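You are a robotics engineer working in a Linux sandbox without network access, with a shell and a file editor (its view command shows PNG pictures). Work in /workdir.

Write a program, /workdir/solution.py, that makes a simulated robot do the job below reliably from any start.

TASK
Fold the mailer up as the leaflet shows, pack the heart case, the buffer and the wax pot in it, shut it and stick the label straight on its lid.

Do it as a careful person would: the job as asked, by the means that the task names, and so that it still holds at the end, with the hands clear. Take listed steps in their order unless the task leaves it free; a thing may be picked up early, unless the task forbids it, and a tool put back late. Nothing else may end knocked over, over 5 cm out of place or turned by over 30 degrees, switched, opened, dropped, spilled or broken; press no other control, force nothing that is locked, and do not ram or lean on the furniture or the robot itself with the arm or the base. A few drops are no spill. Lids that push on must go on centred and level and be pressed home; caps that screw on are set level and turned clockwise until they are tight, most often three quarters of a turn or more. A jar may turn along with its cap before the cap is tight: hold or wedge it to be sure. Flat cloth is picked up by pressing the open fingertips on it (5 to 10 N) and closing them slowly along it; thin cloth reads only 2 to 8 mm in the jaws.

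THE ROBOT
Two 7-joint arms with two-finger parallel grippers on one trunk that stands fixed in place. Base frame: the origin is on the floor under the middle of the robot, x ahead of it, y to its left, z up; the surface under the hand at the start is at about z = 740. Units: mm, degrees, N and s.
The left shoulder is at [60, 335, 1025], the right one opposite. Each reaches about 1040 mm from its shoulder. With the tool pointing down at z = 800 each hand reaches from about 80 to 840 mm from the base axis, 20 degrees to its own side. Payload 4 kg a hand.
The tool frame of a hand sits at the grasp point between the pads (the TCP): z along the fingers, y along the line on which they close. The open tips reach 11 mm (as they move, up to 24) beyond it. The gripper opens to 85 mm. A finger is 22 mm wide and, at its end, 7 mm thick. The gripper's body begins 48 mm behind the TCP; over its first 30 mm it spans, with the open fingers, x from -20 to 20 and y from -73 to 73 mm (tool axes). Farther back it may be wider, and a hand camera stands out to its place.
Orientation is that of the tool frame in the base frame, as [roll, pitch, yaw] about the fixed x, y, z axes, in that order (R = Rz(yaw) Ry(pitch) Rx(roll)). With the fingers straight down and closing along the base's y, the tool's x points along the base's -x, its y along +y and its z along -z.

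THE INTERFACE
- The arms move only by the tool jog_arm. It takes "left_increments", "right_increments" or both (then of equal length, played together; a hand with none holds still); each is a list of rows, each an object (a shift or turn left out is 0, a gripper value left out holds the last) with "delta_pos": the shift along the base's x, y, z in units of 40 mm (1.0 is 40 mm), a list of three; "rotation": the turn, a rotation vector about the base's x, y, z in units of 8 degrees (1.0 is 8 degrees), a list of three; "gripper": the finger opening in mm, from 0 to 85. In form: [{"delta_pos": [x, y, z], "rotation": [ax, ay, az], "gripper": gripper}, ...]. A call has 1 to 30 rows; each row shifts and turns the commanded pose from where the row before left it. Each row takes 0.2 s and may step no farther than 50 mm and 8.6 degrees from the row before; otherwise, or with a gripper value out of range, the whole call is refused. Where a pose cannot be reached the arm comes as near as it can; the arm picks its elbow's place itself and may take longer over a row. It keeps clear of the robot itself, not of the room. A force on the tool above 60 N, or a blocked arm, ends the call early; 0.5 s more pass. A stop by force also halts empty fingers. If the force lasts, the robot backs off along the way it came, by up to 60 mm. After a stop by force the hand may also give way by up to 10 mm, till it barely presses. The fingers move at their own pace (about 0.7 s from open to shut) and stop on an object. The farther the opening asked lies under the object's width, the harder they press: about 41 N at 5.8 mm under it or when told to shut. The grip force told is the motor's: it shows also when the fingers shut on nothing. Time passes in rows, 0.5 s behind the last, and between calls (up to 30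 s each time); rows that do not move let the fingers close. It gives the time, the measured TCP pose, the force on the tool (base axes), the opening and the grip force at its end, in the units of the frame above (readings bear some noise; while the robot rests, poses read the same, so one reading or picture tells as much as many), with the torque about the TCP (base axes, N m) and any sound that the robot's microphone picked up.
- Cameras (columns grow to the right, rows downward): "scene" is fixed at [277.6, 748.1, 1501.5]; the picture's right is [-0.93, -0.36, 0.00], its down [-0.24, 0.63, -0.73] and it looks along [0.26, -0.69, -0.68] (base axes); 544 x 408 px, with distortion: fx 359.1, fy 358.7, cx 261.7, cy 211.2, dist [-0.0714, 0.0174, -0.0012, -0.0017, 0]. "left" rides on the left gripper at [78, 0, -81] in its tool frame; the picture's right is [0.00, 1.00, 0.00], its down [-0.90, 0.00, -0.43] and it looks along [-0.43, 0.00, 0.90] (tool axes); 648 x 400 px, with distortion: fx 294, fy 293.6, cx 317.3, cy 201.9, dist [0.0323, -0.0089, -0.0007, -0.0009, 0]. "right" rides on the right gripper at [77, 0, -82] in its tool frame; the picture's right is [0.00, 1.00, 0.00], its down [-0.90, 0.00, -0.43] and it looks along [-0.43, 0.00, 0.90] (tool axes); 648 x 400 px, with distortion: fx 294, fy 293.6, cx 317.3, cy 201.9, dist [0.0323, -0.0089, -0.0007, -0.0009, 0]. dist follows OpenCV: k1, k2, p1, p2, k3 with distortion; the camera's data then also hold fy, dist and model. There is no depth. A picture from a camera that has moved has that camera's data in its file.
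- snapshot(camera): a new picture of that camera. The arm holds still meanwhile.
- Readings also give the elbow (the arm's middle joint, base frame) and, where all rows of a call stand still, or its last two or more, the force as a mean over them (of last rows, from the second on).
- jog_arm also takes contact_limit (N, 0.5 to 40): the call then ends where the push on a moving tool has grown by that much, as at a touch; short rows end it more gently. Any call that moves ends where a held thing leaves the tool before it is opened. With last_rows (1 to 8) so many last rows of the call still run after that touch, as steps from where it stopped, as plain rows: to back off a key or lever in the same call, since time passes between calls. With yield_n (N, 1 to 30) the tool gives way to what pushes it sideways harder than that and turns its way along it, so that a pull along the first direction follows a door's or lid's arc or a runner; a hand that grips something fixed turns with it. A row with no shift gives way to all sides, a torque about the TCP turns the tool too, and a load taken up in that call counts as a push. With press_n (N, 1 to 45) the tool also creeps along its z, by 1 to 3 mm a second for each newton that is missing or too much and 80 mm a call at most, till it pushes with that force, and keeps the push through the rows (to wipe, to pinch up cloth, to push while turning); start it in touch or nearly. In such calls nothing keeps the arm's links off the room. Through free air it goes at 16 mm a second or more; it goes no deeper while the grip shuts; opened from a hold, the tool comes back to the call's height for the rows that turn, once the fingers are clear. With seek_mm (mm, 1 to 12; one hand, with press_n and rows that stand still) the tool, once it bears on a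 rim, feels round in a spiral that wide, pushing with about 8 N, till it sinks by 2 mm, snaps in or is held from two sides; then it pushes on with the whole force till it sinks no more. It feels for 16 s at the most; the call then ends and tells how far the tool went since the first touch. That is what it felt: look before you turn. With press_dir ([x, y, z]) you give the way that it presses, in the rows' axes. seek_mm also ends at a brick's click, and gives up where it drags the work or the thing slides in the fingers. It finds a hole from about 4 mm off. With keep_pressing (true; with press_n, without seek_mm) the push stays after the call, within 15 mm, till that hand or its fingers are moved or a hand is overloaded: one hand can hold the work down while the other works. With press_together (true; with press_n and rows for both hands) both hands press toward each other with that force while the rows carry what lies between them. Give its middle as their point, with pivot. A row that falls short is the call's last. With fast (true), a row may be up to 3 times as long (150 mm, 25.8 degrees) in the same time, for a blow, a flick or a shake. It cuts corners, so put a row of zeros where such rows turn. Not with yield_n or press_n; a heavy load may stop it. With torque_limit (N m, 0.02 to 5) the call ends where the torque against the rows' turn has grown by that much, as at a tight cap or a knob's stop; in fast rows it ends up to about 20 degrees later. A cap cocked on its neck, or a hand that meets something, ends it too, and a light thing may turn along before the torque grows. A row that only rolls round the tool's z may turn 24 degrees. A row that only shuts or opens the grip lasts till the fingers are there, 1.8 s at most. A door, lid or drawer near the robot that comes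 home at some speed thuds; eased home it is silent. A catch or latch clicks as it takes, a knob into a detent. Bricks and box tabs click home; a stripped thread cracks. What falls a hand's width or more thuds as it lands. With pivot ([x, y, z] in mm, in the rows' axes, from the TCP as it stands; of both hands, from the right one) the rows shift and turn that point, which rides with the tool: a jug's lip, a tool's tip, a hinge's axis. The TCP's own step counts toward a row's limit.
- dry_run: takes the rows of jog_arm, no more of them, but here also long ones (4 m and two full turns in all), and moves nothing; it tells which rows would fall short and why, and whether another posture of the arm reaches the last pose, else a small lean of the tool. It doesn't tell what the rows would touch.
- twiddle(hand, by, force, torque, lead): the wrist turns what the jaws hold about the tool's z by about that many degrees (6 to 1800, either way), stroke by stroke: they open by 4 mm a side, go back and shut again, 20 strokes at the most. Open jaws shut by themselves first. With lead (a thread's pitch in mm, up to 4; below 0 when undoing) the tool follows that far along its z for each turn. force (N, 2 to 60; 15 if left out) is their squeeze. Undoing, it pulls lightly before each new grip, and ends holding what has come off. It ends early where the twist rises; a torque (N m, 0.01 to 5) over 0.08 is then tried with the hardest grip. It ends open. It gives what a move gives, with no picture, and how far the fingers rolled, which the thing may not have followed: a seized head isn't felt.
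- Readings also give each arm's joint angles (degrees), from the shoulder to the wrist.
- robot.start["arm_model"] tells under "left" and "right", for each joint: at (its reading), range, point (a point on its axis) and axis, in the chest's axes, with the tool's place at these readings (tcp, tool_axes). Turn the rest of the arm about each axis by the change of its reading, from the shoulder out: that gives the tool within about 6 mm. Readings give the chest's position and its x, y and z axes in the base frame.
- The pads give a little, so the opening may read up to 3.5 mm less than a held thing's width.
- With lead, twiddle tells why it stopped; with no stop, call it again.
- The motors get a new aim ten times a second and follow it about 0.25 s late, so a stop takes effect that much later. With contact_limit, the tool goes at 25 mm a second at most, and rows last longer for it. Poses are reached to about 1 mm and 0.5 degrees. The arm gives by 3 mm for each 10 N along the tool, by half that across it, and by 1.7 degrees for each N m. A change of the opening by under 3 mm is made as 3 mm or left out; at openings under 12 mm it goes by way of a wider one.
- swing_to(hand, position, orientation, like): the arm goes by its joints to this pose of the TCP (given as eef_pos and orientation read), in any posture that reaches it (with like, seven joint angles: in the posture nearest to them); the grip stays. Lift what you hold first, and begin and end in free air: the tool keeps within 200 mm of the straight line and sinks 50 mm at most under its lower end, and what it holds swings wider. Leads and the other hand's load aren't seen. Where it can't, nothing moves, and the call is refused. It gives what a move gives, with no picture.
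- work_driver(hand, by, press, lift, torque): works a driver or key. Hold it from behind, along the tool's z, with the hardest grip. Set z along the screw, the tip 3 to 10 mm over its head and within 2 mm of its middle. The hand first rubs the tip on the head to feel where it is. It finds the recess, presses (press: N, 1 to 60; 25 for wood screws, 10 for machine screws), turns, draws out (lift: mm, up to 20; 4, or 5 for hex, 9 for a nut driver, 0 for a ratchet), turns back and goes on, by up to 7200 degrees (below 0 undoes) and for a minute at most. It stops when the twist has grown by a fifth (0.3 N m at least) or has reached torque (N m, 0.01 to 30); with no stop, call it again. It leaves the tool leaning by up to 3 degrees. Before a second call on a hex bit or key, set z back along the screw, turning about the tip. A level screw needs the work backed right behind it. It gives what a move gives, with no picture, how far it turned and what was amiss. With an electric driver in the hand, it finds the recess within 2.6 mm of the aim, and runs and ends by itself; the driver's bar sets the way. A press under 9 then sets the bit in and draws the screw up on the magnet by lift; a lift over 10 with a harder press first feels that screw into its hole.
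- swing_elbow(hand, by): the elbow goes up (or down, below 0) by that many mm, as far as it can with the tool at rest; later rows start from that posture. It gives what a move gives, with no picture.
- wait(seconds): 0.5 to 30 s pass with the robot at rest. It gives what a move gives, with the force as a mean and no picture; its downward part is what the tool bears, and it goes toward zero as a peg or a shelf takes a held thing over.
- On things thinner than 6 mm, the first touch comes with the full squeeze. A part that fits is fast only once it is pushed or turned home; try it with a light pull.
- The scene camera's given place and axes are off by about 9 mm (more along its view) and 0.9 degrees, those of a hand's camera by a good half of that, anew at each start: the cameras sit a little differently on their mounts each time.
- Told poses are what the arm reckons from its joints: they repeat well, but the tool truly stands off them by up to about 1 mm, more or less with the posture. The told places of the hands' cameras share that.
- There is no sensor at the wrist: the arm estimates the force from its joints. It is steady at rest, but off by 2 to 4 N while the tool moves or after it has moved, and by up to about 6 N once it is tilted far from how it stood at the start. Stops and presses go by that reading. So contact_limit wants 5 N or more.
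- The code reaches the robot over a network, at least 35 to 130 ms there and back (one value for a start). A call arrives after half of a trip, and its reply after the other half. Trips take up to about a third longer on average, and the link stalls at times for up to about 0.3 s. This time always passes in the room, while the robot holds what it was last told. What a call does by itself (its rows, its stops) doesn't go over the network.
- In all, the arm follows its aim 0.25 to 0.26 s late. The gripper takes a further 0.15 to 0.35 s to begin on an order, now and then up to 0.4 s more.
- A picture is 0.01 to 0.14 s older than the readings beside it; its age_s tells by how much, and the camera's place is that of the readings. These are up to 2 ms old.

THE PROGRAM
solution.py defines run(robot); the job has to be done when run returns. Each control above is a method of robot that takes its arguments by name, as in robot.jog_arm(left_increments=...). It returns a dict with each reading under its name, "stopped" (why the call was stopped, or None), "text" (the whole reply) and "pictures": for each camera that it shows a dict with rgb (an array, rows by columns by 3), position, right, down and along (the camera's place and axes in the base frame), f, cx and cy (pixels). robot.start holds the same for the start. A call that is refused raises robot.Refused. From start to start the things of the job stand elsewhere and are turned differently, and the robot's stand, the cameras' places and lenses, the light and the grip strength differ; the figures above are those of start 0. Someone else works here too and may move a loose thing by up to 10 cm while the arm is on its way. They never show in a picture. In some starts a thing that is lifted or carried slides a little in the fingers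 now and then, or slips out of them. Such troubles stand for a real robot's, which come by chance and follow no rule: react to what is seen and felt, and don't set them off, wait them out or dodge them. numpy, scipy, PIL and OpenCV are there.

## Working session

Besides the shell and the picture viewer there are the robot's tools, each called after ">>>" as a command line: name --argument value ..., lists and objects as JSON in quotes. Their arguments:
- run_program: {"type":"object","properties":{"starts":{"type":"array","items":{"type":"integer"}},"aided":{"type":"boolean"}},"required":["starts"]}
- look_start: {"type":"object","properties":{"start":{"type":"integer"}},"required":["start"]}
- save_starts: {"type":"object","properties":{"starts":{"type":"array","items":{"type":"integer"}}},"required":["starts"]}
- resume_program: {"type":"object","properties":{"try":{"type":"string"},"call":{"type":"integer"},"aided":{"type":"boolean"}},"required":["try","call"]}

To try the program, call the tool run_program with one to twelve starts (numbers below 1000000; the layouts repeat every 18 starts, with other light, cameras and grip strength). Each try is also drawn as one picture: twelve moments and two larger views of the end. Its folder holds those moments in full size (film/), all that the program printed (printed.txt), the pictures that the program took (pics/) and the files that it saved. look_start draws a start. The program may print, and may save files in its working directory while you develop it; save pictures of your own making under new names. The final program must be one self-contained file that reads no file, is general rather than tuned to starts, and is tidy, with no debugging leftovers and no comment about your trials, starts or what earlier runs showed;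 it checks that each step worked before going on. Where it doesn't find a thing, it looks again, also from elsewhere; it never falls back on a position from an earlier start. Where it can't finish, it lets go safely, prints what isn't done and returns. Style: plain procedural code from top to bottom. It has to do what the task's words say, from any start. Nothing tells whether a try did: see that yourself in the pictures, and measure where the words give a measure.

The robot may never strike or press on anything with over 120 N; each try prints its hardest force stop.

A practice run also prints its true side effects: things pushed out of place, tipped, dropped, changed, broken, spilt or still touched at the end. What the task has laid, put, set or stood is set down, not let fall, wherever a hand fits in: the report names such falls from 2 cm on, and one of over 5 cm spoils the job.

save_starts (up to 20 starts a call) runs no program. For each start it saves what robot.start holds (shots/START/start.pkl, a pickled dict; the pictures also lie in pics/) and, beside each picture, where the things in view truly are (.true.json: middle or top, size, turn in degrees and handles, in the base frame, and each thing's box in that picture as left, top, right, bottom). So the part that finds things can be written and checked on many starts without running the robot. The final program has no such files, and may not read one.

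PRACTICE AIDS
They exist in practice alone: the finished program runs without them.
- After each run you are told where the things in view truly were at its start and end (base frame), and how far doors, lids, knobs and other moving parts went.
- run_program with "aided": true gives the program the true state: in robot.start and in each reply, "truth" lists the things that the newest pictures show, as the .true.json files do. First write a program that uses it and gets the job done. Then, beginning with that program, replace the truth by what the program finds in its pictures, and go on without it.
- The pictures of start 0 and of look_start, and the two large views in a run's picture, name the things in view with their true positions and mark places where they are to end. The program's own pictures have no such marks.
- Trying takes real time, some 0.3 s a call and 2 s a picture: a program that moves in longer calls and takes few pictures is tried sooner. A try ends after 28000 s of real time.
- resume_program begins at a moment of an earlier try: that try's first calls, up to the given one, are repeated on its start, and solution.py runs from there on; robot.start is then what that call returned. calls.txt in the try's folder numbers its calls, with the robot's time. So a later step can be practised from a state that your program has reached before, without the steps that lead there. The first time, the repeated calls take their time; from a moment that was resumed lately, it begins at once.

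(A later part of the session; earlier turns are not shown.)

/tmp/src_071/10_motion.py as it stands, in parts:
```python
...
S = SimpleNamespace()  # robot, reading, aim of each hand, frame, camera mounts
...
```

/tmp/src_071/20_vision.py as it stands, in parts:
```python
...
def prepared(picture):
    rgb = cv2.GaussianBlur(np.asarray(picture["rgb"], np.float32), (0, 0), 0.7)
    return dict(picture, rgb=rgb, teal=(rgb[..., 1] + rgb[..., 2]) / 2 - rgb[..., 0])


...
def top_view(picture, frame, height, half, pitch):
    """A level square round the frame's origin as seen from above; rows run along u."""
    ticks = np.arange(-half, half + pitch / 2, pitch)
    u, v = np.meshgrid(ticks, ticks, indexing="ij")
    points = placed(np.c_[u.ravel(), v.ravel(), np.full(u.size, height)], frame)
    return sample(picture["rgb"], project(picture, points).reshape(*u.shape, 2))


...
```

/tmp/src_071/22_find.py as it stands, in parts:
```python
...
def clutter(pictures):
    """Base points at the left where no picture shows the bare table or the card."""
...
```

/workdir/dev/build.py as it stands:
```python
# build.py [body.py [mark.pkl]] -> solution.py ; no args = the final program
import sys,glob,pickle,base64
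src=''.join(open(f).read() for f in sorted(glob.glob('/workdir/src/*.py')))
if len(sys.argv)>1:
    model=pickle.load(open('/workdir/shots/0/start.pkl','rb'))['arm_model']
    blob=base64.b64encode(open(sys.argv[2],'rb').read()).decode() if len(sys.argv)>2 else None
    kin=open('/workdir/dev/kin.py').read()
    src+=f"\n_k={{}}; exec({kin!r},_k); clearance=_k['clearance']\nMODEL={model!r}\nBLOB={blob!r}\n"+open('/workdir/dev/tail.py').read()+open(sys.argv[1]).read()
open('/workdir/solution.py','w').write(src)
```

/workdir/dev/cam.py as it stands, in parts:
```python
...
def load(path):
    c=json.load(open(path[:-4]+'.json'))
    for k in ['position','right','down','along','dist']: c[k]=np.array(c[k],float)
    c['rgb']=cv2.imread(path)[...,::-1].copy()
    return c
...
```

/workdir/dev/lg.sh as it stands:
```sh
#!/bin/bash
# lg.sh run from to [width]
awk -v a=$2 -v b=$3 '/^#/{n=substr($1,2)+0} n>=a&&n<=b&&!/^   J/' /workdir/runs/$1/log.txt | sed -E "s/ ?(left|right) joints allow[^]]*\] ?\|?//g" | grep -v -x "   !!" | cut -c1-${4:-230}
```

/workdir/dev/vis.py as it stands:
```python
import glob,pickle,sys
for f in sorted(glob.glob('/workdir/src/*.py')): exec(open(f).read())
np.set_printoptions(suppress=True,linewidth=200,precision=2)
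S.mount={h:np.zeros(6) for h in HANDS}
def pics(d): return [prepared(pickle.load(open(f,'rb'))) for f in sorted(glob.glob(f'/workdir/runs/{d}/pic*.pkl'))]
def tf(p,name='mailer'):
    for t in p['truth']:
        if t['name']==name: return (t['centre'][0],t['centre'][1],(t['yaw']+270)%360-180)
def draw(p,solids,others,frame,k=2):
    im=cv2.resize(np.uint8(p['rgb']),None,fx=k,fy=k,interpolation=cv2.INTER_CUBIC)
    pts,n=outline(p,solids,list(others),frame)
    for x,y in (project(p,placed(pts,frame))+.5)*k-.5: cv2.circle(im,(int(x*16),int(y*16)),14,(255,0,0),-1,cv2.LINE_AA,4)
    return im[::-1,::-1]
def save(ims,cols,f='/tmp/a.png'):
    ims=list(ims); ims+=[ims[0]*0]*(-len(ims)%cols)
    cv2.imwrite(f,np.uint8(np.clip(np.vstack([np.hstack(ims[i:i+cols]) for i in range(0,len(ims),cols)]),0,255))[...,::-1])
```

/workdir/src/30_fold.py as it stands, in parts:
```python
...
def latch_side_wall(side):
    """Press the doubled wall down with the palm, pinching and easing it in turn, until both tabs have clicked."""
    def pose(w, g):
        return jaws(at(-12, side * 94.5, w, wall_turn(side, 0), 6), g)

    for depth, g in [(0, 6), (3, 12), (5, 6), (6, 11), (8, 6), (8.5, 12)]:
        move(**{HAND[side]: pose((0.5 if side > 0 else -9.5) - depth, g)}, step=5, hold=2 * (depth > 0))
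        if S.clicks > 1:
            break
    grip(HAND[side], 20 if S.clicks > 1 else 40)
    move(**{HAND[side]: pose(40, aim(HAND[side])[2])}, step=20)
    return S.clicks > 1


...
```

```bash
cd /workdir && dev/lg.sh 075_start24 0 50 200 | grep -v "^#.* pic"; dev/lg.sh 074_start24 52 66 200 | grep -v "^#.* pic"
```

```text
#34 t64 take_back_wall: L[117.4,73.3,68.7] g36.0 F[5,3,2] R[-62.4,-49.2,72.8] g3.2 F[-3,-4,0] |[513,20,766]3/10 fw=89 lbe=-3 lfe=-13 rfe=-13 row=5
#35 t66 take_back_wall: L[117.3,72.7,68.5] g0.0 F[6,3,3] |[512,19,769]3/10 fw=92 lbe=11
#36 t67 take_back_wall: L[117.1,72.6,69.0] g36.0 F[4,3,2] |[512,21,766]4/10 fw=89 lbe=-1
#37 t68 take_back_wall: L[136.7,149.4,92.4] g36.0 F[0,-1,2] R[-60.1,-45.7,74.8] g2.9 F[-2,-1,-2] |[516,24,768]4/10 rwt=2
#38 t69 take_back_wall: R[-59.5,-32.0,52.8] g2.9 F[-1,-1,2] |[517,29,742]4/0 lbe=0 row=0
#39 t70 take_back_wall: R[-60.7,-33.3,54.0] g43.9 F[1,-1,-1] |[516,29,742]4/0 fw=87
#40 t72 take_back_wall: R[-62.9,-58.5,209.9] g85.2 F[0,-1,-2] |[516,29,742]4/0 
   fit [515.7  28.    4. ] 1.00 (516.0, 29.0, 4.0)
#42 t74 take_front_wall: R[-63.9,-28.6,43.3] g72.4 F[1,-1,1] |[516,29,742]4/0 
#43 t76 take_front_wall: R[-60.0,-28.1,42.1] g2.9 F[-1,-1,0] |[515,29,741]4/0 fw=90
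#44 t76 take_back_wall: R[-60.2,-28.2,44.0] g2.9 F[2,-1,-2] |[515,29,743]4/1 
#45 t78 take_back_wall: R[-60.4,-28.8,42.1] g2.9 F[1,-2,0] |[516,31,742]4/0 
#46 t79 take_back_wall: R[-60.5,-45.5,75.0] g2.9 F[0,0,-1] |[516,24,784]4/17 row=8
#47 t80 take_back_wall: L[114.9,70.4,68.1] g36.0 F[1,-1,2] |[517,24,784]4/17 
#48 t82 take_back_wall: L[114.6,69.6,67.7] g2.9 F[0,-1,1] |[517,24,784]4/17 
#49 t86 raise_back_wall: L[59.9,80.9,56.7] g3.2 F[2,0,3] R[-59.2,-28.4,42.5] g2.9 F[-1,-2,1] |[517,31,742]4/0 bw=90 row=0
#50 t86 raise_back_wall: L[59.9,80.8,56.7] g3.2 F[1,2,12] |[517,31,742]4/0 
#52 t103 double_side_wall: R[-12.1,-81.5,74.4] g62.4 F[0,0,2] |[516,30,741]3/0 riw=27 rwt=57
#53 t104 double_side_wall: R[-12.3,-80.8,59.3] g48.8 F[-1,-1,2] |[516,30,741]3/0 riw=40 row=88 rwt=78
#54 t105 double_side_wall: R[-11.3,-91.5,31.7] g36.0 F[1,-5,6] |[516,30,741]3/0 rbe=92 rfe=93 riw=88 row=90 rwt=74
#55 t107 double_side_wall: L[59.3,80.0,57.2] g2.9 F[2,-1,3] R[-11.4,-93.6,31.4] g26.8 F[1,-2,1] |[515,30,742]4/0 riw=97 rwt=72
   !! stopped in row 1 (right hand): the held thing left the tool; the commanded pose is now the measured one
#56 t108 double_side_wall: L[58.9,80.0,57.2] g3.2 F[1,-1,9] |[515,30,741]4/0 
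#57 t109 double_side_wall: R[-12.3,-93.8,32.2] g20.0 F[1,-5,0] |[515,31,741]3/0 riw=105 rwt=68
#58 t110 double_side_wall: R[-12.6,-94.6,32.5] g14.0 F[-1,-5,0] |[515,31,741]3/0 rbe=90 rfe=90 riw=111
#59 t112 double_side_wall: L[58.9,80.7,57.5] g2.9 F[1,-2,2] R[-11.9,-93.3,33.7] g13.7 F[0,-2,0] |[515,30,742]3/0 rwt=64
   !! stopped in row 1 (right hand): the held thing left the tool; the commanded pose is now the measured one
#60 t113 double_side_wall: L[58.8,79.6,57.1] g3.2 F[0,-1,10] R[-11.9,-96.1,33.0] g10.8 F[-2,-1,-1] |[516,30,741]4/0 riw=114
#61 t114 double_side_wall: R[-12.0,-95.5,33.2] g9.2 F[0,0,-1] |[515,30,742]3/0 riw=119 rwt=61
#62 t116 latch_side_wall: R[-8.0,-95.2,12.9] g9.2 F[-5,-7,40] |[516,30,741]4/0 riw=104 rwt=76
#63 t118 latch_side_wall: R[-8.2,-93.9,5.2] g12.0 F[-2,-4,30] |[516,30,741]4/0 fw=83 riw=98 rwt=82
   !! heard: click, click
#64 t120 latch_side_wall: R[-8.6,-94.4,6.4] g19.6 F[1,-1,-1] |[516,30,741]4/0 fw=88
#65 t121 latch_side_wall: R[-11.7,-95.4,39.8] g19.6 F[-1,-1,-2] |[516,30,741]4/0 
MARK change_sides5 65
#66 t122 change_sides: R[-11.8,-95.0,39.9] g9.6 F[-1,0,0] |[516,30,741]4/0 
```

```bash
cd /workdir && sed -i 's/for depth, g in \[(0, 6), (3, 12)/for depth, g in [(-5, 6), (3, 12)/' src/30_fold.py && python dev/build.py dev/t2.py
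```

```text
(no output)
```

>>> run_program --starts '[31,32,33,34,35,38]' --aided true

```text
start 31: the program ran to its end; ended at 445 s after 232 calls; force stops 0; side effects: none; picture: runs/076_start31/film.png
truly, at the start (base frame, mm): mailer middle [501.0, 104.0, 741.0], turned -103.0 degrees; heart case middle [423.0, 348.0, 748.0], turned 77.0 degrees; mailer inside top [504.0, 103.0, 743.0], turned -103.0 degrees; buffer middle [671.0, 303.0, 748.0], turned 166.0 degrees; wax pot middle [589.0, 429.0, 748.0], turned -111.0 degrees; label middle [558.0, -302.0, 815.0], turned -62.0 degrees; mailer right front ear middle [381.0, 6.0, 741.0], turned to -0.0 degrees (shut 90.0, open 0.0); mailer right outer wall middle [471.0, -29.0, 741.0], turned to -0.0 degrees (shut 90.0, open 0.0); mailer right wall top middle [462.0, -69.0, 741.0], turned to 0.0 degrees (shut 90.0, open 0.0); mailer right inner wall middle [453.0, -108.0, 741.0], turned to 0.0 degrees (shut 90.0, open 0.0); mailer front wall middle [407.0, 125.0, 741.0], turned to -0.0 degrees (shut 90.0, open 0.0); mailer left inner wall middle [548.0, 316.0, 741.0], turned to 0.0 degrees (shut 90.0, open 0.0); mailer right back ear middle [567.0, -36.0, 741.0], turned to 0.0 degrees (shut 90.0, open 0.0); mailer left wall top middle [539.0, 276.0, 741.0], turned to 0.0 degrees (shut 90.0, open 0.0); mailer left outer wall middle [530.0, 236.0, 741.0], turned to -0.0 degrees (shut 90.0, open 0.0); mailer left front ear middle [434.0, 243.0, 741.0], turned to -0.0 degrees (shut 90.0, open 0.0)
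truly, at the end (base frame, mm): mailer middle [452.0, 109.0, 741.0], turned -94.0 degrees; label middle [451.0, 87.0, 816.0], turned -93.0 degrees; mailer right wall top middle [446.0, 14.0, 816.0], turned to 92.9 degrees (shut 90.0, open 0.0); mailer left wall top middle [459.0, 204.0, 817.0], turned to 85.4 degrees (shut 90.0, open 0.0); mailer lid middle [453.0, 109.0, 814.0], turned to 91.5 degrees (shut 90.0, open 0.0); mailer right lid wing middle [449.0, 27.0, 787.0], turned to 99.8 degrees (shut 90.0, open 0.0); mailer right inner wall middle [446.0, 18.0, 779.0], turned to 86.6 degrees (shut 90.0, open 0.0); mailer right front ear middle [413.0, 16.0, 778.0], turned to 89.5 degrees (shut 90.0, open 0.0); mailer right outer wall middle [446.0, 11.0, 779.0], turned to 89.7 degrees (shut 90.0, open 0.0); mailer left lid wing middle [460.0, 191.0, 787.0], turned to 99.9 degrees (shut 90.0, open 0.0); mailer left outer wall middle [459.0, 207.0, 779.0], turned to 89.7 degrees (shut 90.0, open 0.0); mailer left inner wall middle [459.0, 200.0, 780.0], turned to 94.1 degrees (shut 90.0, open 0.0); mailer front wall middle [393.0, 113.0, 779.0], turned to 89.4 degrees (shut 90.0, open 0.0); mailer tuck flap middle [396.0, 113.0, 778.0], turned to 88.2 degrees (shut 90.0, open 0.0); mailer back wall middle [511.0, 105.0, 779.0], turned to 90.8 degrees (shut 90.0, open 0.0); label feeder middle [591.0, -284.0, 777.0], turned -61.0 degrees
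truly, parts that move: mailer right front ear turns from 90 (shut) to 0 (open) degrees: -0 at the start, -37.8 to 155.1 on the way, 89.5 at the end; mailer right outer wall turns from 90 (shut) to 0 (open) degrees: -0 at the start, -0 to 90.4 on the way, 89.7 at the end; mailer right wall top turns from 90 (shut) to 0 (open) degrees: 0 at the start, -0.1 to 94 on the way, 92.9 at the end; mailer right inner wall turns from 90 (shut) to 0 (open) degrees: 0 at the start, 0 to 117.9 on the way, 86.6 at the end; mailer front wall turns from 90 (shut) to 0 (open) degrees: -0 at the start, -0 to 149.6 on the way, 89.4 at the end; mailer left inner wall turns from 90 (shut) to 0 (open) degrees: 0 at the start, 0 to 109.9 on the way, 94.1 at the end; mailer right back ear turns from 90 (shut) to 0 (open) degrees: 0 at the start, -1 to 154.7 on the way, 89.5 at the end; mailer left wall top turns from 90 (shut) to 0 (open) degrees: 0 at the start, 0 to 99.4 on the way, 85.4 at the end
The mailer is folded, packed, shut and labelled.

start 32: the program ran to its end; ended at 284 s after 176 calls; force stops 0; side effects: none; picture: runs/076_start32/film.png
truly, at the start (base frame, mm): mailer middle [467.0, 4.0, 741.0], turned -124.0 degrees; heart case middle [407.0, 350.0, 748.0], turned -125.0 degrees; mailer inside top [470.0, 2.0, 743.0], turned -124.0 degrees; buffer middle [324.0, 171.0, 748.0], turned -177.0 degrees; wax pot middle [527.0, 344.0, 748.0], turned 81.0 degrees; label middle [370.0, -426.0, 815.0], turned -90.0 degrees; mailer right back ear middle [479.0, -150.0, 741.0], turned to 0.0 degrees (shut 90.0, open 0.0); mailer right outer wall middle [392.0, -109.0, 741.0], turned to -0.0 degrees (shut 90.0, open 0.0); mailer right wall top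 middle [369.0, -143.0, 741.0], turned to 0.0 degrees (shut 90.0, open 0.0); mailer right inner wall middle [347.0, -177.0, 741.0], turned to 0.0 degrees (shut 90.0, open 0.0); mailer back wall middle [548.0, -49.0, 741.0], turned to -0.0 degrees (shut 90.0, open 0.0); mailer right lid wing middle [563.0, -197.0, 741.0], turned to 0.0 degrees (shut 90.0, open 0.0); mailer right front ear middle [321.0, -45.0, 741.0], turned to -0.0 degrees (shut 90.0, open 0.0); mailer left front ear middle [455.0, 158.0, 741.0], turned to -0.0 degrees (shut 90.0, open 0.0); mailer lid middle [627.0, -102.0, 741.0], turned to -0.0 degrees (shut 90.0, open 0.0); mailer front wall middle [387.0, 57.0, 741.0], turned to -0.0 degrees (shut 90.0, open 0.0)
truly, at the end (base frame, mm): mailer middle [450.0, 111.0, 741.0], turned -86.0 degrees; heart case middle [457.0, 64.0, 751.0], turned -175.0 degrees; mailer inside top [454.0, 111.0, 743.0], turned -86.0 degrees; buffer middle [332.0, 493.0, 748.0], turned -106.0 degrees; wax pot middle [527.0, 416.0, 748.0], turned 89.0 degrees; label middle [370.0, -426.0, 815.0], turned -90.0 degrees; white tray middle [386.0, 625.0, 752.0], turned -92.0 degrees; oak cross bar middle [515.0, 600.0, 748.0], turned -90.0 degrees; mailer right lid wing middle [519.0, 0.0, 874.0], turned to -0.1 degrees (shut 90.0, open 0.0); brass hook middle [577.0, 565.0, 774.0], turned -90.0 degrees; brass upright middle [594.0, 625.0, 847.0], turned -91.0 degrees; mailer left lid wing middle [502.0, 230.0, 874.0], turned to 0.1 degrees (shut 90.0, open 0.0); mailer left wall top middle [443.0, 206.0, 817.0], turned to 88.4 degrees (shut 90.0, open 0.0); brass upright middle [595.0, 670.0, 847.0], turned -90.0 degrees; mailer tuck flap middle [511.0, 115.0, 965.0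], turned to 0.0 degrees (shut 90.0, open 0.0); mailer left outer wall middle [443.0, 209.0, 779.0], turned to 89.6 degrees (shut 90.0, open 0.0)
truly, parts that move: mailer right back ear turns from 90 (shut) to 0 (open) degrees: 0 at the start, -1 to 155.3 on the way, 89.5 at the end; mailer right outer wall turns from 90 (shut) to 0 (open) degrees: -0 at the start, -0 to 90.3 on the way, 89.7 at the end; mailer right wall top turns from 90 (shut) to 0 (open) degrees: 0 at the start, 0 to 83.7 on the way, 82.3 at the end; mailer right inner wall turns from 90 (shut) to 0 (open) degrees: 0 at the start, 0 to 113.6 on the way, 97.1 at the end; mailer back wall turns from 90 (shut) to 0 (open) degrees: -0 at the start, -0.2 to 90 on the way, 89.5 at the end; mailer right lid wing turns from 90 (shut) to 0 (open) degrees: 0 at the start, -0.1 to 1.3 on the way, -0.1 at the end; mailer right front ear turns from 90 (shut) to 0 (open) degrees: -0 at the start, -31.1 to 155.7 on the way, 89.5 at the end; mailer left front ear turns from 90 (shut) to 0 (open) degrees: -0 at the start, -31.1 to 156.4 on the way, 89.5 at the end
Stopped, because the buffer could not be packed. Not done: pack it, shut it, label it.

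start 33: the program ran to its end; ended at 412 s after 222 calls; force stops 0; side effects: none; picture: runs/076_start33/film.png
truly, at the start (base frame, mm): mailer middle [562.0, -40.0, 741.0], turned -89.0 degrees; heart case middle [664.0, 262.0, 748.0], turned 109.0 degrees; mailer inside top [566.0, -40.0, 743.0], turned -89.0 degrees; buffer middle [498.0, 335.0, 748.0], turned 53.0 degrees; wax pot middle [674.0, 163.0, 748.0], turned 108.0 degrees; label middle [736.0, -353.0, 815.0], turned -81.0 degrees; mailer right outer wall middle [564.0, -176.0, 741.0], turned to -0.0 degrees (shut 90.0, open 0.0); mailer right front ear middle [468.0, -163.0, 741.0], turned to -0.0 degrees (shut 90.0, open 0.0); mailer right wall top middle [564.0, -217.0, 741.0], turned to 0.0 degrees (shut 90.0, open 0.0); mailer left inner wall middle [558.0, 177.0, 742.0], turned to 0.0 degrees (shut 90.0, open 0.0); mailer right inner wall middle [565.0, -257.0, 741.0], turned to 0.0 degrees (shut 90.0, open 0.0); mailer front wall middle [465.0, -42.0, 741.0], turned to 0.0 degrees (shut 90.0, open 0.0); mailer right back ear middle [659.0, -160.0, 741.0], turned to -0.0 degrees (shut 90.0, open 0.0); mailer left wall top middle [559.0, 137.0, 741.0], turned to 0.0 degrees (shut 90.0, open 0.0); mailer back wall middle [658.0, -39.0, 741.0], turned to 0.0 degrees (shut 90.0, open 0.0); mailer left outer wall middle [560.0, 96.0, 741.0], turned to -0.0 degrees (shut 90.0, open 0.0)
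truly, at the end (base frame, mm): label middle [512.0, -40.0, 816.0], turned -89.0 degrees; mailer lid middle [511.0, -20.0, 814.0], turned to 91.5 degrees (shut 90.0, open 0.0); mailer left wall top middle [510.0, 75.0, 817.0], turned to 88.8 degrees (shut 90.0, open 0.0); mailer right wall top middle [511.0, -115.0, 816.0], turned to 93.2 degrees (shut 90.0, open 0.0); mailer right lid wing middle [513.0, -102.0, 787.0], turned to 99.8 degrees (shut 90.0, open 0.0); mailer front wall middle [451.0, -21.0, 779.0], turned to 89.4 degrees (shut 90.0, open 0.0); mailer left lid wing middle [512.0, 62.0, 787.0], turned to 99.7 degrees (shut 90.0, open 0.0); mailer tuck flap middle [454.0, -21.0, 778.0], turned to 88.2 degrees (shut 90.0, open 0.0); mailer left outer wall middle [510.0, 78.0, 779.0], turned to 89.6 degrees (shut 90.0, open 0.0); mailer right front ear middle [479.0, -116.0, 778.0], turned to 89.5 degrees (shut 90.0, open 0.0); mailer right inner wall middle [511.0, -112.0, 779.0], turned to 86.3 degrees (shut 90.0, open 0.0); mailer left inner wall middle [510.0, 71.0, 780.0], turned to 90.6 degrees (shut 90.0, open 0.0); mailer right outer wall middle [511.0, -119.0, 779.0], turned to 89.7 degrees (shut 90.0, open 0.0); mailer back wall middle [569.0, -20.0, 779.0], turned to 90.8 degrees (shut 90.0, open 0.0); label feeder middle [773.0, -347.0, 777.0], turned -81.0 degrees
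truly, parts that move: mailer right outer wall turns from 90 (shut) to 0 (open) degrees: -0 at the start, -0 to 90.4 on the way, 89.7 at the end; mailer right front ear turns from 90 (shut) to 0 (open) degrees: -0 at the start, -38.4 to 154 on the way, 89.5 at the end; mailer right wall top turns from 90 (shut) to 0 (open) degrees: 0 at the start, -0.2 to 94.2 on the way, 93.2 at the end; mailer left inner wall turns from 90 (shut) to 0 (open) degrees: 0 at the start, 0 to 106.2 on the way, 90.6 at the end; mailer right inner wall turns from 90 (shut) to 0 (open) degrees: 0 at the start, 0 to 110.5 on the way, 86.3 at the end; mailer front wall turns from 90 (shut) to 0 (open) degrees: 0 at the start, 0 to 149.7 on the way, 89.4 at the end; mailer right back ear turns from 90 (shut) to 0 (open) degrees: -0 at the start, -1.3 to 156.9 on the way, 89.5 at the end; mailer left wall top turns from 90 (shut) to 0 (open) degrees: 0 at the start, 0 to 99.5 on the way, 88.8 at the end
The mailer is folded, packed, shut and labelled.

start 34: the program ran to its end; ended at 408 s after 223 calls; force stops 0; side effects: none; picture: runs/076_start34/film.png
truly, at the start (base frame, mm): mailer middle [539.0, -30.0, 741.0], turned -73.0 degrees; heart case middle [522.0, 351.0, 748.0], turned -141.0 degrees; mailer inside top [542.0, -29.0, 743.0], turned -73.0 degrees; buffer middle [605.0, 214.0, 748.0], turned 3.0 degrees; wax pot middle [664.0, 338.0, 748.0], turned -120.0 degrees; label middle [702.0, -362.0, 815.0], turned -79.0 degrees; mailer left inner wall middle [476.0, 178.0, 741.0], turned to 0.0 degrees (shut 90.0, open 0.0); mailer right front ear middle [482.0, -174.0, 741.0], turned to -0.0 degrees (shut 90.0, open 0.0); mailer right outer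 wall middle [578.0, -161.0, 741.0], turned to -0.0 degrees (shut 90.0, open 0.0); mailer left wall top middle [488.0, 139.0, 741.0], turned to 0.0 degrees (shut 90.0, open 0.0); mailer right wall top middle [589.0, -200.0, 741.0], turned to 0.0 degrees (shut 90.0, open 0.0); mailer right inner wall middle [601.0, -238.0, 741.0], turned to 0.0 degrees (shut 90.0, open 0.0); mailer left back ear middle [595.0, 113.0, 741.0], turned to 0.0 degrees (shut 90.0, open 0.0); mailer front wall middle [446.0, -58.0, 741.0], turned to -0.0 degrees (shut 90.0, open 0.0); mailer left outer wall middle [499.0, 100.0, 741.0], turned to -0.0 degrees (shut 90.0, open 0.0); mailer right back ear middle [665.0, -119.0, 741.0], turned to 0.0 degrees (shut 90.0, open 0.0)
truly, at the end (base frame, mm): label middle [521.0, -1.0, 816.0], turned -86.0 degrees; mailer left wall top middle [512.0, 115.0, 817.0], turned to 83.3 degrees (shut 90.0, open 0.0); mailer lid middle [520.0, 20.0, 814.0], turned to 91.5 degrees (shut 90.0, open 0.0); mailer right wall top middle [527.0, -75.0, 817.0], turned to 85.0 degrees (shut 90.0, open 0.0); mailer right lid wing middle [528.0, -62.0, 787.0], turned to 99.7 degrees (shut 90.0, open 0.0); mailer front wall middle [460.0, 15.0, 779.0], turned to 89.4 degrees (shut 90.0, open 0.0); mailer tuck flap middle [464.0, 16.0, 778.0], turned to 88.2 degrees (shut 90.0, open 0.0); mailer left lid wing middle [515.0, 102.0, 787.0], turned to 99.7 degrees (shut 90.0, open 0.0); mailer left outer wall middle [512.0, 118.0, 779.0], turned to 89.7 degrees (shut 90.0, open 0.0); mailer right front ear middle [494.0, -77.0, 778.0], turned to 89.5 degrees (shut 90.0, open 0.0); mailer left inner wall middle [513.0, 111.0, 780.0], turned to 96.2 degrees (shut 90.0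, open 0.0); mailer right inner wall middle [527.0, -71.0, 780.0], turned to 94.4 degrees (shut 90.0, open 0.0); mailer right outer wall middle [527.0, -78.0, 779.0], turned to 89.7 degrees (shut 90.0, open 0.0); mailer back wall middle [578.0, 24.0, 779.0], turned to 90.8 degrees (shut 90.0, open 0.0); brass hook middle [677.0, 515.0, 774.0], turned -90.0 degrees; oak cross bar middle [615.0, 550.0, 748.0], turned -90.0 degrees
truly, parts that move: mailer left inner wall turns from 90 (shut) to 0 (open) degrees: 0 at the start, 0 to 110.4 on the way, 96.2 at the end; mailer right front ear turns from 90 (shut) to 0 (open) degrees: -0 at the start, -42.6 to 151.4 on the way, 89.5 at the end; mailer right outer wall turns from 90 (shut) to 0 (open) degrees: -0 at the start, -0 to 90.4 on the way, 89.7 at the end; mailer left wall top turns from 90 (shut) to 0 (open) degrees: 0 at the start, 0 to 98.9 on the way, 83.3 at the end; mailer right wall top turns from 90 (shut) to 0 (open) degrees: 0 at the start, -0.2 to 90 on the way, 85 at the end; mailer right inner wall turns from 90 (shut) to 0 (open) degrees: 0 at the start, 0 to 110.5 on the way, 94.4 at the end; mailer left back ear turns from 90 (shut) to 0 (open) degrees: 0 at the start, -0.3 to 158.5 on the way, 89.5 at the end; mailer front wall turns from 90 (shut) to 0 (open) degrees: -0 at the start, -0 to 150.8 on the way, 89.4 at the end
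The mailer is folded, packed, shut and labelled.

start 35: the program ran to its end; ended at 449 s after 224 calls; force stops 0; side effects: none; picture: runs/076_start35/film.png
truly, at the start (base frame, mm): mailer middle [481.0, 146.0, 741.0], turned -110.0 degrees; heart case middle [584.0, 468.0, 748.0], turned 149.0 degrees; mailer inside top [485.0, 144.0, 743.0], turned -110.0 degrees; buffer middle [710.0, 369.0, 748.0], turned 37.0 degrees; wax pot middle [467.0, 424.0, 748.0], turned -141.0 degrees; label middle [668.0, -149.0, 815.0], turned -114.0 degrees; mailer right wall top middle [422.0, -21.0, 741.0], turned to 0.0 degrees (shut 90.0, open 0.0); mailer right front ear middle [351.0, 63.0, 741.0], turned to -0.0 degrees (shut 90.0, open 0.0); mailer right outer wall middle [436.0, 17.0, 741.0], turned to -0.0 degrees (shut 90.0, open 0.0); mailer right inner wall middle [408.0, -59.0, 741.0], turned to 0.0 degrees (shut 90.0, open 0.0); mailer left inner wall middle [554.0, 350.0, 741.0], turned to 0.0 degrees (shut 90.0, open 0.0); mailer left wall top middle [540.0, 312.0, 741.0], turned to 0.0 degrees (shut 90.0, open 0.0); mailer right back ear middle [530.0, -1.0, 741.0], turned to 0.0 degrees (shut 90.0, open 0.0); mailer left front ear middle [432.0, 292.0, 741.0], turned to -0.0 degrees (shut 90.0, open 0.0); mailer front wall middle [390.0, 178.0, 741.0], turned to -0.0 degrees (shut 90.0, open 0.0); mailer left outer wall middle [527.0, 274.0, 741.0], turned to -0.0 degrees (shut 90.0, open 0.0)
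truly, at the end (base frame, mm): mailer middle [434.0, 149.0, 741.0], turned -86.0 degrees; label middle [436.0, 129.0, 816.0], turned -84.0 degrees; mailer right wall top middle [441.0, 54.0, 817.0], turned to 81.2 degrees (shut 90.0, open 0.0); mailer left wall top middle [428.0, 244.0, 817.0], turned to 90.0 degrees (shut 90.0, open 0.0); mailer lid middle [435.0, 149.0, 814.0], turned to 91.5 degrees (shut 90.0, open 0.0); mailer right lid wing middle [442.0, 67.0, 787.0], turned to 99.6 degrees (shut 90.0, open 0.0); mailer right inner wall middle [441.0, 58.0, 781.0], turned to 98.2 degrees (shut 90.0, open 0.0); mailer right front ear middle [408.0, 52.0, 778.0], turned to 89.5 degrees (shut 90.0, open 0.0); mailer right outer wall middle [441.0, 51.0, 779.0], turned to 89.7 degrees (shut 90.0, open 0.0); mailer left lid wing middle [431.0, 231.0, 787.0], turned to 99.7 degrees (shut 90.0, open 0.0); mailer left outer wall middle [427.0, 247.0, 779.0], turned to 89.6 degrees (shut 90.0, open 0.0); mailer front wall middle [375.0, 145.0, 779.0], turned to 89.4 degrees (shut 90.0, open 0.0); mailer tuck flap middle [378.0, 145.0, 778.0], turned to 88.2 degrees (shut 90.0, open 0.0); mailer left inner wall middle [428.0, 240.0, 780.0], turned to 89.4 degrees (shut 90.0, open 0.0); mailer back wall middle [493.0, 153.0, 779.0], turned to 90.8 degrees (shut 90.0, open 0.0); label feeder middle [703.0, -165.0, 777.0], turned -114.0 degrees
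truly, parts that move: mailer right wall top turns from 90 (shut) to 0 (open) degrees: 0 at the start, -0.1 to 84.8 on the way, 81.2 at the end; mailer right front ear turns from 90 (shut) to 0 (open) degrees: -0 at the start, -28.7 to 152.5 on the way, 89.5 at the end; mailer right outer wall turns from 90 (shut) to 0 (open) degrees: -0 at the start, -0.1 to 90.4 on the way, 89.7 at the end; mailer right inner wall turns from 90 (shut) to 0 (open) degrees: 0 at the start, 0 to 110.3 on the way, 98.2 at the end; mailer left inner wall turns from 90 (shut) to 0 (open) degrees: 0 at the start, 0 to 107 on the way, 89.4 at the end; mailer left wall top turns from 90 (shut) to 0 (open) degrees: 0 at the start, 0 to 98.4 on the way, 90 at the end; mailer right back ear turns from 90 (shut) to 0 (open) degrees: 0 at the start, -1 to 160.3 on the way, 89.5 at the end; mailer left front ear turns from 90 (shut) to 0 (open) degrees: -0 at the start, -28.7 to 155.6 on the way, 89.5 at the end
The mailer is folded, packed, shut and labelled.

start 38: the program ran to its end; ended at 427 s after 228 calls; force stops 0; side effects: none; picture: runs/076_start38/film.png
truly, at the start (base frame, mm): mailer middle [528.0, -87.0, 742.0], turned -125.0 degrees; heart case middle [661.0, 343.0, 748.0], turned -104.0 degrees; mailer inside top [532.0, -89.0, 743.0], turned -125.0 degrees; buffer middle [494.0, 338.0, 748.0], turned 61.0 degrees; wax pot middle [576.0, 239.0, 748.0], turned -113.0 degrees; label middle [596.0, -393.0, 815.0], turned -104.0 degrees; mailer right outer wall middle [451.0, -199.0, 742.0], turned to -0.0 degrees (shut 90.0, open 0.0); mailer right wall top middle [427.0, -232.0, 741.0], turned to 0.0 degrees (shut 90.0, open 0.0); mailer right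 front ear middle [381.0, -133.0, 742.0], turned to -0.0 degrees (shut 90.0, open 0.0); mailer left front ear middle [519.0, 67.0, 741.0], turned to 0.0 degrees (shut 90.0, open 0.0); mailer right inner wall middle [405.0, -266.0, 741.0], turned to 0.0 degrees (shut 90.0, open 0.0); mailer right back ear middle [537.0, -241.0, 742.0], turned to -0.0 degrees (shut 90.0, open 0.0); mailer front wall middle [449.0, -32.0, 742.0], turned to -0.0 degrees (shut 90.0, open 0.0); mailer left inner wall middle [652.0, 91.0, 742.0], turned to 0.0 degrees (shut 90.0, open 0.0); mailer left wall top middle [629.0, 58.0, 742.0], turned to 0.0 degrees (shut 90.0, open 0.0); mailer back wall middle [608.0, -142.0, 742.0], turned to 0.0 degrees (shut 90.0, open 0.0)
truly, at the end (base frame, mm): mailer middle [476.0, 22.0, 741.0], turned -94.0 degrees; label middle [476.0, 3.0, 816.0], turned -92.0 degrees; mailer right wall top middle [470.0, -73.0, 817.0], turned to 78.3 degrees (shut 90.0, open 0.0); mailer lid middle [477.0, 22.0, 814.0], turned to 91.5 degrees (shut 90.0, open 0.0); mailer left wall top middle [482.0, 117.0, 817.0], turned to 85.7 degrees (shut 90.0, open 0.0); mailer right lid wing middle [473.0, -61.0, 787.0], turned to 99.7 degrees (shut 90.0, open 0.0); mailer right inner wall middle [471.0, -70.0, 781.0], turned to 101.1 degrees (shut 90.0, open 0.0); mailer left lid wing middle [483.0, 104.0, 786.0], turned to 98.5 degrees (shut 90.0, open 0.0); mailer right front ear middle [438.0, -71.0, 778.0], turned to 89.5 degrees (shut 90.0, open 0.0); mailer front wall middle [417.0, 25.0, 779.0], turned to 89.4 degrees (shut 90.0, open 0.0); mailer left outer wall middle [482.0, 120.0, 779.0], turned to 89.7 degrees (shut 90.0, open 0.0); mailer tuck flap middle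 [420.0, 25.0, 778.0], turned to 88.2 degrees (shut 90.0, open 0.0); mailer right outer wall middle [470.0, -77.0, 779.0], turned to 89.7 degrees (shut 90.0, open 0.0); mailer left inner wall middle [482.0, 113.0, 780.0], turned to 93.7 degrees (shut 90.0, open 0.0); mailer back wall middle [535.0, 18.0, 779.0], turned to 90.8 degrees (shut 90.0, open 0.0)
truly, parts that move: mailer right outer wall turns from 90 (shut) to 0 (open) degrees: -0 at the start, -0 to 90.4 on the way, 89.7 at the end; mailer right wall top turns from 90 (shut) to 0 (open) degrees: 0 at the start, -0.1 to 81 on the way, 78.3 at the end; mailer right front ear turns from 90 (shut) to 0 (open) degrees: -0 at the start, -28.2 to 151 on the way, 89.5 at the end; mailer left front ear turns from 90 (shut) to 0 (open) degrees: 0 at the start, -28.2 to 155 on the way, 89.5 at the end; mailer right inner wall turns from 90 (shut) to 0 (open) degrees: 0 at the start, 0 to 120.5 on the way, 101.1 at the end; mailer right back ear turns from 90 (shut) to 0 (open) degrees: -0 at the start, -1 to 159.6 on the way, 89.6 at the end; mailer front wall turns from 90 (shut) to 0 (open) degrees: -0 at the start, -0 to 147.4 on the way, 89.4 at the end; mailer left inner wall turns from 90 (shut) to 0 (open) degrees: 0 at the start, 0 to 110 on the way, 93.7 at the end
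The mailer is folded, packed, shut and labelled.
```

```bash
cd /workdir && python dev/sm.py 076; dev/lg.sh 076_start32 10 30 200 | grep -v "^#.* pic"; echo ...; dev/lg.sh 076_start32 128 180 200 | grep -v "^#.* pic"
```

```text
076_start31 calls 231 F 19 lay_label#214 gap 22 steady_box#152 {'raise_front_wall': 4, 'double_side_wall': 24, 'latch_side_wall': 8, 'pick_up': 12, 'carry': 13, 'stow': 7, 'draw_aside': 2, 'draw_off_wall': 3, 'packed': 2}
     carry#105:r5 (left): LEFT; tuck_in#191:r1 (left): LEFT
076_start32 calls 176 F 24 pick_up#146 gap 25 crease_front_wall#50 {'raise_front_wall': 4, 'double_side_wall': 24, 'latch_side_wall': 7, 'pick_up': 21, 'carry': 4, 'stow': 2, 'draw_aside': 10, 'press_lid_home': 0, 'peel_label': 0, 'let_go': 5, 'packed': 0}
     let_go#172:r5 (left): the force on the tool changed by as much as was asked; the 
076_start33 calls 221 F 13 lay_label#204 gap 19 steady_box#142 {'raise_front_wall': 4, 'double_side_wall': 24, 'draw_aside': 2, 'draw_off_wall': 3, 'packed': 2}
     tuck_in#181:r1 (left): LEFT
076_start34 calls 222 F 17 lay_label#203 gap 24 crease_front_wall#26 {'raise_front_wall': 4, 'double_side_wall': 25, 'draw_aside': 2, 'draw_off_wall': 3, 'packed': 2}
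     double_side_wall#85:r1 (left): LEFT; tuck_in#182:r1 (left): LEFT
076_start35 calls 223 F 18 lay_label#210 gap 20 steady_box#144 {'raise_front_wall': 4, 'double_side_wall': 25, 'latch_side_wall': 7, 'draw_aside': 2, 'draw_off_wall': 3, 'packed': 2}
     latch_side_wall#60:click, click | r8 (right): LEFT; double_side_wall#86:click, click | r1 (left): LEFT; tuck_in#183:r1 (left): LEFT
076_start38 calls 227 F 21 lay_label#210 gap 11 lay_label#209 {'raise_front_wall': 4, 'double_side_wall': 25, 'latch_side_wall': 11, 'draw_aside': 2, 'draw_off_wall': 3, 'packed': 2}
     double_side_wall#56:r1 (right): LEFT; #119:nofind buffer; tuck_in#187:r1 (left): LEFT
   cal [465.8   4.3 -33.2] 0.94 (467.0, 4.0, -34.0)
   find heart case [403.2 350.4  55. ] ([407.0, 350.0, 748.0], -125.0, 0)
   find wax pot [523.7 344.1 164.3] ([527.0, 344.0, 748.0], 81.0, 0)
   find buffer [322.  170.6   4.4] ([324.0, 171.0, 748.0], -177.0, 0)
   find label [ 369.8 -426.     0. ] ([370.0, -426.0, 815.0], -90.0, 0)
   choose_place [450.8 108.    4. ]
#11 t15 look_closely: L[-242.9,253.8,146.2] g85.3 F[-1,-1,0] |[467,4,741]-34/0 
   find heart case [405.  349.9  55.4] ([407.0, 350.0, 748.0], -125.0, 0)
MARK draw_aside1 12
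#13 t18 draw_aside: L[-241.2,254.8,23.5] g0.0 F[0,0,0] |[467,4,741]-34/0 
#14 t20 draw_aside: L[-286.8,326.1,24.4] g0.0 F[0,0,0] |[467,4,741]-34/0  h[-283,327,8]-80/0
#15 t21 look_closely: L[-288.1,324.6,146.5] g85.3 F[1,0,0] |[467,4,741]-34/0 
   find heart case [405.3 432.2  67.8] ([408.0, 433.0, 748.0], -113.0, 0)
#17 t23 look_closely: L[-154.9,304.0,145.6] g85.3 F[1,0,0] |[467,4,741]-34/0 
   find wax pot [526.1 342.5  48.5] ([527.0, 344.0, 748.0], 81.0, 0)
MARK draw_aside2 18
#19 t24 draw_aside: L[-135.4,315.9,25.2] g0.0 F[-1,0,0] |[467,4,741]-34/0 
#20 t27 draw_aside: L[-174.5,375.8,24.9] g0.0 F[0,-1,0] |[467,4,741]-34/0  w[-174,378,8]122/0
#21 t28 look_closely: L[-190.7,361.0,146.3] g85.3 F[-1,-1,-1] |[467,4,741]-34/0 
   find wax pot [524.5 415.9 127.5] ([527.0, 416.0, 748.0], 89.0, 0)
#23 t30 look_closely: L[-212.8,59.8,146.1] g85.3 F[0,-1,0] |[467,4,741]-34/0 
   find buffer [321.7 169.7   3.4] ([324.0, 171.0, 748.0], -177.0, 0)
MARK draw_aside3 24
#25 t32 draw_aside: L[-212.0,58.7,23.9] g0.0 F[-1,-1,0] |[467,4,741]-34/0 
#26 t37 draw_aside: L[-321.1,245.9,24.1] g0.0 F[0,0,0] |[467,4,741]-34/0  h[-284,330,8]-81/0 b[-321,249,8]-101/0
#27 t39 look_closely: L[-320.9,246.1,146.1] g84.8 F[0,1,0] |[467,4,741]-34/0 
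   find buffer [332.8 386.9  45.6] ([334.0, 388.0, 748.0], -134.0, 0)
#29 t40 look_closely: L[-287.5,323.4,145.9] g84.8 F[-1,1,1] |[467,4,741]-34/0 
   find heart case [407.9 436.6  66. ] ([409.0, 436.0, 748.0], -114.0, 0)
MARK draw_aside4 30
...
#128 t228 carry: L[-15.3,265.5,42.2] g55.6 F[0,-1,0] |[450,111,741]4/0  h[-14,265,43]-179/0
#129 t231 carry: L[-15.0,0.7,118.9] g55.6 F[0,-1,0] |[450,111,741]4/0  h[-15,0,120]-180/0
   fit [447.9 112.4   4.5] 0.98 (450.0, 111.0, 4.0)
#131 t232 carry: L[3.6,-46.4,74.8] g55.6 F[-2,1,-1] |[450,111,741]4/0  h[4,-49,72]-179/20
#132 t234 carry: L[4.5,-46.7,22.1] g55.6 F[-2,1,5] |[450,111,741]4/0  h[5,-49,19]-179/19
#133 t235 stow: L[4.2,-46.3,23.5] g61.6 F[-1,1,0] |[450,111,741]4/0  h[5,-49,11]-179/0
#134 t238 stow: L[-15.6,-0.5,119.8] g61.6 F[-1,0,1] |[450,111,741]4/0 
#135 t241 pack: L[-16.7,264.9,140.0] g85.3 F[-1,-1,0] |[450,111,741]4/0 
MARK pick_up13 135
#136 t242 look_closely: L[-85.6,401.9,146.1] g85.3 F[0,-1,0] |[450,111,741]4/0 
   find buffer [332.7 506.5  68.1] ([333.0, 508.0, 748.0], -113.0, 0)
   find buffer [333.8 506.7  67.4] ([333.0, 508.0, 748.0], -113.0, 0)
MARK pick_up14 141
#142 t248 look_closely: L[-83.4,402.1,146.3] g85.3 F[0,0,0] |[450,111,741]4/0 
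   find buffer [331.8 502.7  69.1] ([333.0, 505.0, 748.0], -112.0, 0)
   find buffer [333.5 503.3  68.5] ([333.0, 505.0, 748.0], -112.0, 0)
MARK pick_up15 147
#148 t254 look_closely: L[-84.2,398.6,146.5] g85.3 F[0,-1,1] |[450,111,741]4/0 
   find buffer [331.6 500.2  69.8] ([333.0, 502.0, 748.0], -111.0, 0)
   find buffer [333.4 500.4  69.3] ([333.0, 502.0, 748.0], -111.0, 0)
MARK pick_up16 153
#154 t259 look_closely: L[-84.6,395.5,146.6] g85.3 F[0,-1,-1] |[450,111,741]4/0 
   find buffer [331.8 497.7  70.6] ([332.0, 500.0, 748.0], -110.0, 0)
   find buffer [333.3 497.9  70.7] ([332.0, 500.0, 748.0], -110.0, 0)
MARK pick_up17 159
#160 t265 look_closely: L[-84.6,393.5,146.4] g85.3 F[1,0,-1] |[450,111,741]4/0 
   find buffer [331.5 496.   72.1] ([332.0, 498.0, 748.0], -108.0, 0)
   find buffer [333.2 496.   71.7] ([332.0, 498.0, 748.0], -108.0, 0)
MARK pick_up18 165
#166 t270 look_closely: L[-85.2,391.6,146.3] g85.3 F[1,0,0] |[450,111,741]4/0 
   find buffer [330.9 493.7  73.5] ([332.0, 496.0, 748.0], -107.0, 0)
   find buffer [332.5 494.9  73.3] ([332.0, 496.0, 748.0], -107.0, 0)
#172 t278 let_go: L[-86.1,390.7,23.1] g85.3 F[0,1,1] |[450,111,741]4/0 
   !! stopped in row 5 (left hand): the force on the tool changed by as much as was asked; the commanded pose now lies on the row's line, as far along as the tool got
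#173 t279 let_go: |[450,111,741]4/0 
#174 t281 let_go: L[-86.5,390.7,153.5] g85.3 F[0,0,0] |[450,111,741]4/0 
#175 t282 let_go: R[-20.1,-253.4,200.7] g44.0 F[-1,-1,-1] |[450,111,741]4/0 
#176 t284 let_go: R[-21.1,-288.3,321.5] g44.0 F[1,0,1] |[450,111,741]4/0 
```

```bash
cd /workdir && grep -v "^   J" runs/076_start32/log.txt | sed -E "s/ ?(left|right) joints allow[^]]*\] ?\|?//g" | awk '/^#/{n=substr($1,2)+0} (n>=30&&n<=44)||(n>=136&&n<=147)' | cut -c1-170; python - <<'EOF'
exec(open('/workdir/dev/vis.py').read())
P={f[-7:-4]:prepared(pickle.load(open(f,'rb'))) for f in sorted(glob.glob('/workdir/runs/076_start32/pic*.pkl'))}
save([P[k]['rgb'] for k in ('137','139','003','006')],2)
EOF
```

```text
#30 pic left look_closely
   find heart case [407.9 436.6  66. ] ([409.0, 436.0, 748.0], -114.0, 0)
MARK draw_aside4 30
#31 t43 draw_aside: L[-287.0,329.1,23.9] g0.0 F[0,1,1] |[467,4,741]-34/0 
#32 t44 draw_aside: L[-283.5,345.9,24.0] g0.0 F[-1,0,2] |[467,4,741]-34/0  h[-281,345,8]-81/0
#33 t46 look_closely: L[-286.6,342.3,146.5] g85.3 F[0,-1,-1] |[467,4,741]-34/0 
#34 pic left look_closely
   find heart case [417.4 445.4  66.3] ([420.0, 447.0, 748.0], -114.0, 0)
#35 t47 look_closely: L[-322.5,246.6,145.9] g85.3 F[-1,-1,-1] |[467,4,741]-34/0 
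#36 pic left look_closely
   find buffer [332.5 386.5  45.9] ([334.0, 388.0, 748.0], -134.0, 0)
MARK draw_aside5 36
#37 t49 draw_aside: L[-322.7,246.2,23.4] g0.0 F[-1,-1,0] |[467,4,741]-34/0 
#38 t52 draw_aside: L[-388.5,346.4,23.7] g0.0 F[0,0,0] |[467,4,741]-34/0  b[-387,349,8]-80/0
#39 t53 look_closely: L[-388.3,346.3,145.6] g84.8 F[0,-1,-2] |[467,4,741]-34/0 
#40 pic left look_closely
   find buffer [332.4 506.2  68.2] ([333.0, 508.0, 748.0], -113.0, 0)
MARK raise_front_wall6 40
#41 t57 raise_front_wall: L[37.4,150.6,211.0] g0.0 F[0,0,-1] R[-150.9,-10.4,149.4] g85.3 F[0,0,0] |[467,4,741]-34/0 
#42 t60 raise_front_wall: L[45.4,119.3,200.0] g0.0 F[0,-2,-1] |[467,4,741]-34/0 
#43 pic right refit
   fit [466.2   4.9 -33.2] 0.96 (467.0, 4.0, -34.0)
#44 t62 raise_front_wall: L[44.7,41.5,15.4] g0.0 F[-1,-3,0] R[-156.2,0.3,11.1] g50.4 F[0,1,1] |[467,4,741]-34/0 
#136 t242 look_closely: L[-85.6,401.9,146.1] g85.3 F[0,-1,0] |[450,111,741]4/0 
#137 pic left look_closely
   find buffer [332.7 506.5  68.1] ([333.0, 508.0, 748.0], -113.0, 0)
#138 t244 pick_up: L[-84.8,401.7,75.7] g85.3 F[0,0,0] |[450,111,741]4/0 
#139 pic left pick_up
   find buffer [333.8 506.7  67.4] ([333.0, 508.0, 748.0], -113.0, 0)
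#140 t245 pick_up: L[-80.7,406.9,19.6] g86.4 F[-2,5,21] |[450,111,741]4/0 
#141 t246 pick_up: L[-83.9,402.6,75.2] g85.3 F[-2,0,1] |[450,111,741]4/0 
MARK pick_up14 141
#142 t248 look_closely: L[-83.4,402.1,146.3] g85.3 F[0,0,0] |[450,111,741]4/0 
#143 pic left look_closely
   find buffer [331.8 502.7  69.1] ([333.0, 505.0, 748.0], -112.0, 0)
#144 t250 pick_up: L[-85.7,398.7,75.7] g85.3 F[0,1,-1] |[450,111,741]4/0 
#145 pic left pick_up
   find buffer [333.5 503.3  68.5] ([333.0, 505.0, 748.0], -112.0, 0)
#146 t251 pick_up: L[-80.9,403.7,19.6] g86.4 F[-3,6,23] |[450,111,741]4/0 
#147 t252 pick_up: L[-84.4,398.8,75.7] g85.3 F[-1,1,0] |[450,111,741]4/0  b[-84,397,8]-115/0
MARK pick_up15 147
```

View /tmp/a.png

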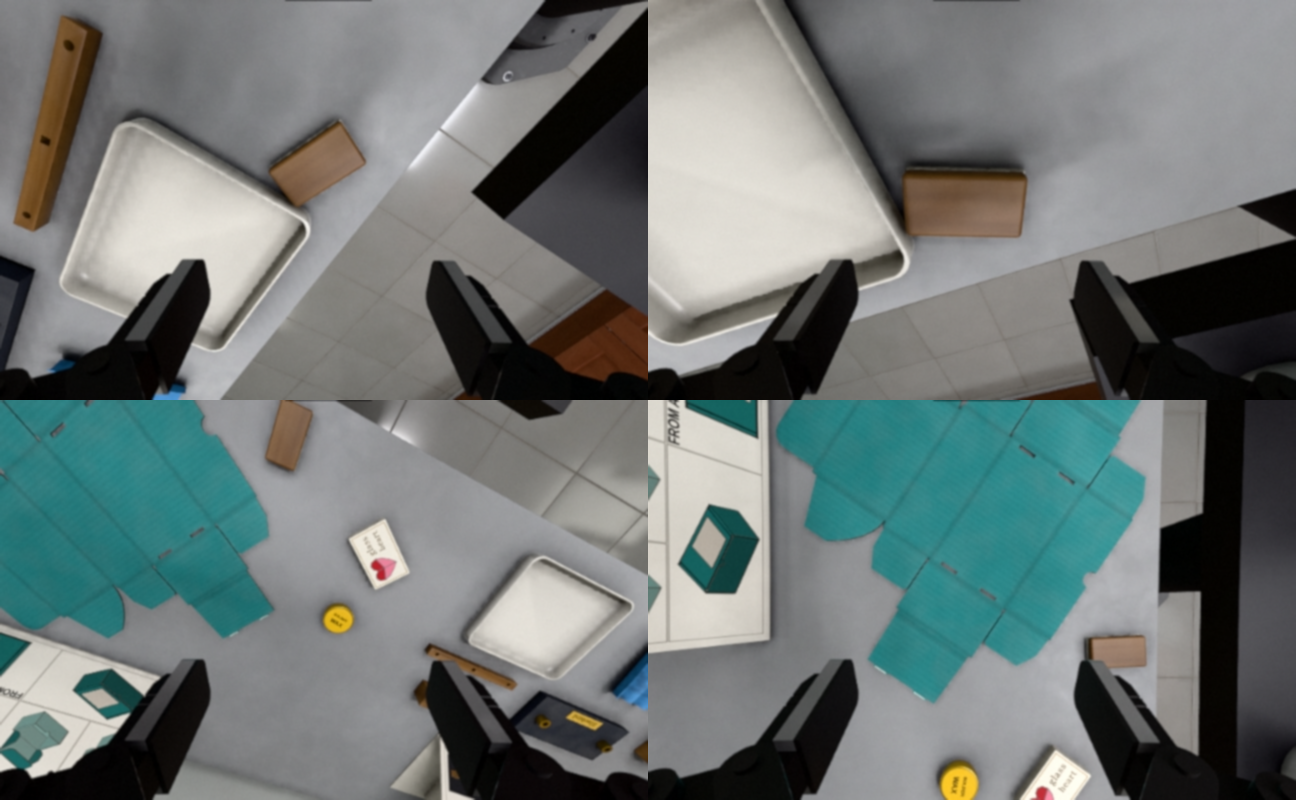

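```bash
cd /workdir && cat > /tmp/c1.py <<'EOF'
exec(open('/workdir/dev/vis.py').read())
ims=[]
for run in sys.argv[1:]:
    P=pics(run); n,d=pickle.load(open(sorted(glob.glob(f'/workdir/runs/{run}/mark_*1.pkl'),key=lambda f:int(re.search(r'(\d+)\.pkl',f)[1]))[0],'rb')); S.mount=d['mount']
    L=P[0:6:2]
    pts=clutter(L)
    v=np.array([top_view(p,(600,350,0),0,400,2) for p in L]); im=v[0].copy()
    for w in v[1:]: im=np.where(im.max(2,keepdims=True)<45,w,im)
    for x,y in pts: cv2.circle(im,(int((y+50)/2),int((x-200)/2)),1,(255,0,0),-1)
    ims.append(im[::-1,::-1])
save(ims,3)
EOF
python /tmp/c1.py 076_start32 076_start31 076_start34 076_start35 074_start29 074_start27
```

```text
(no output)
```

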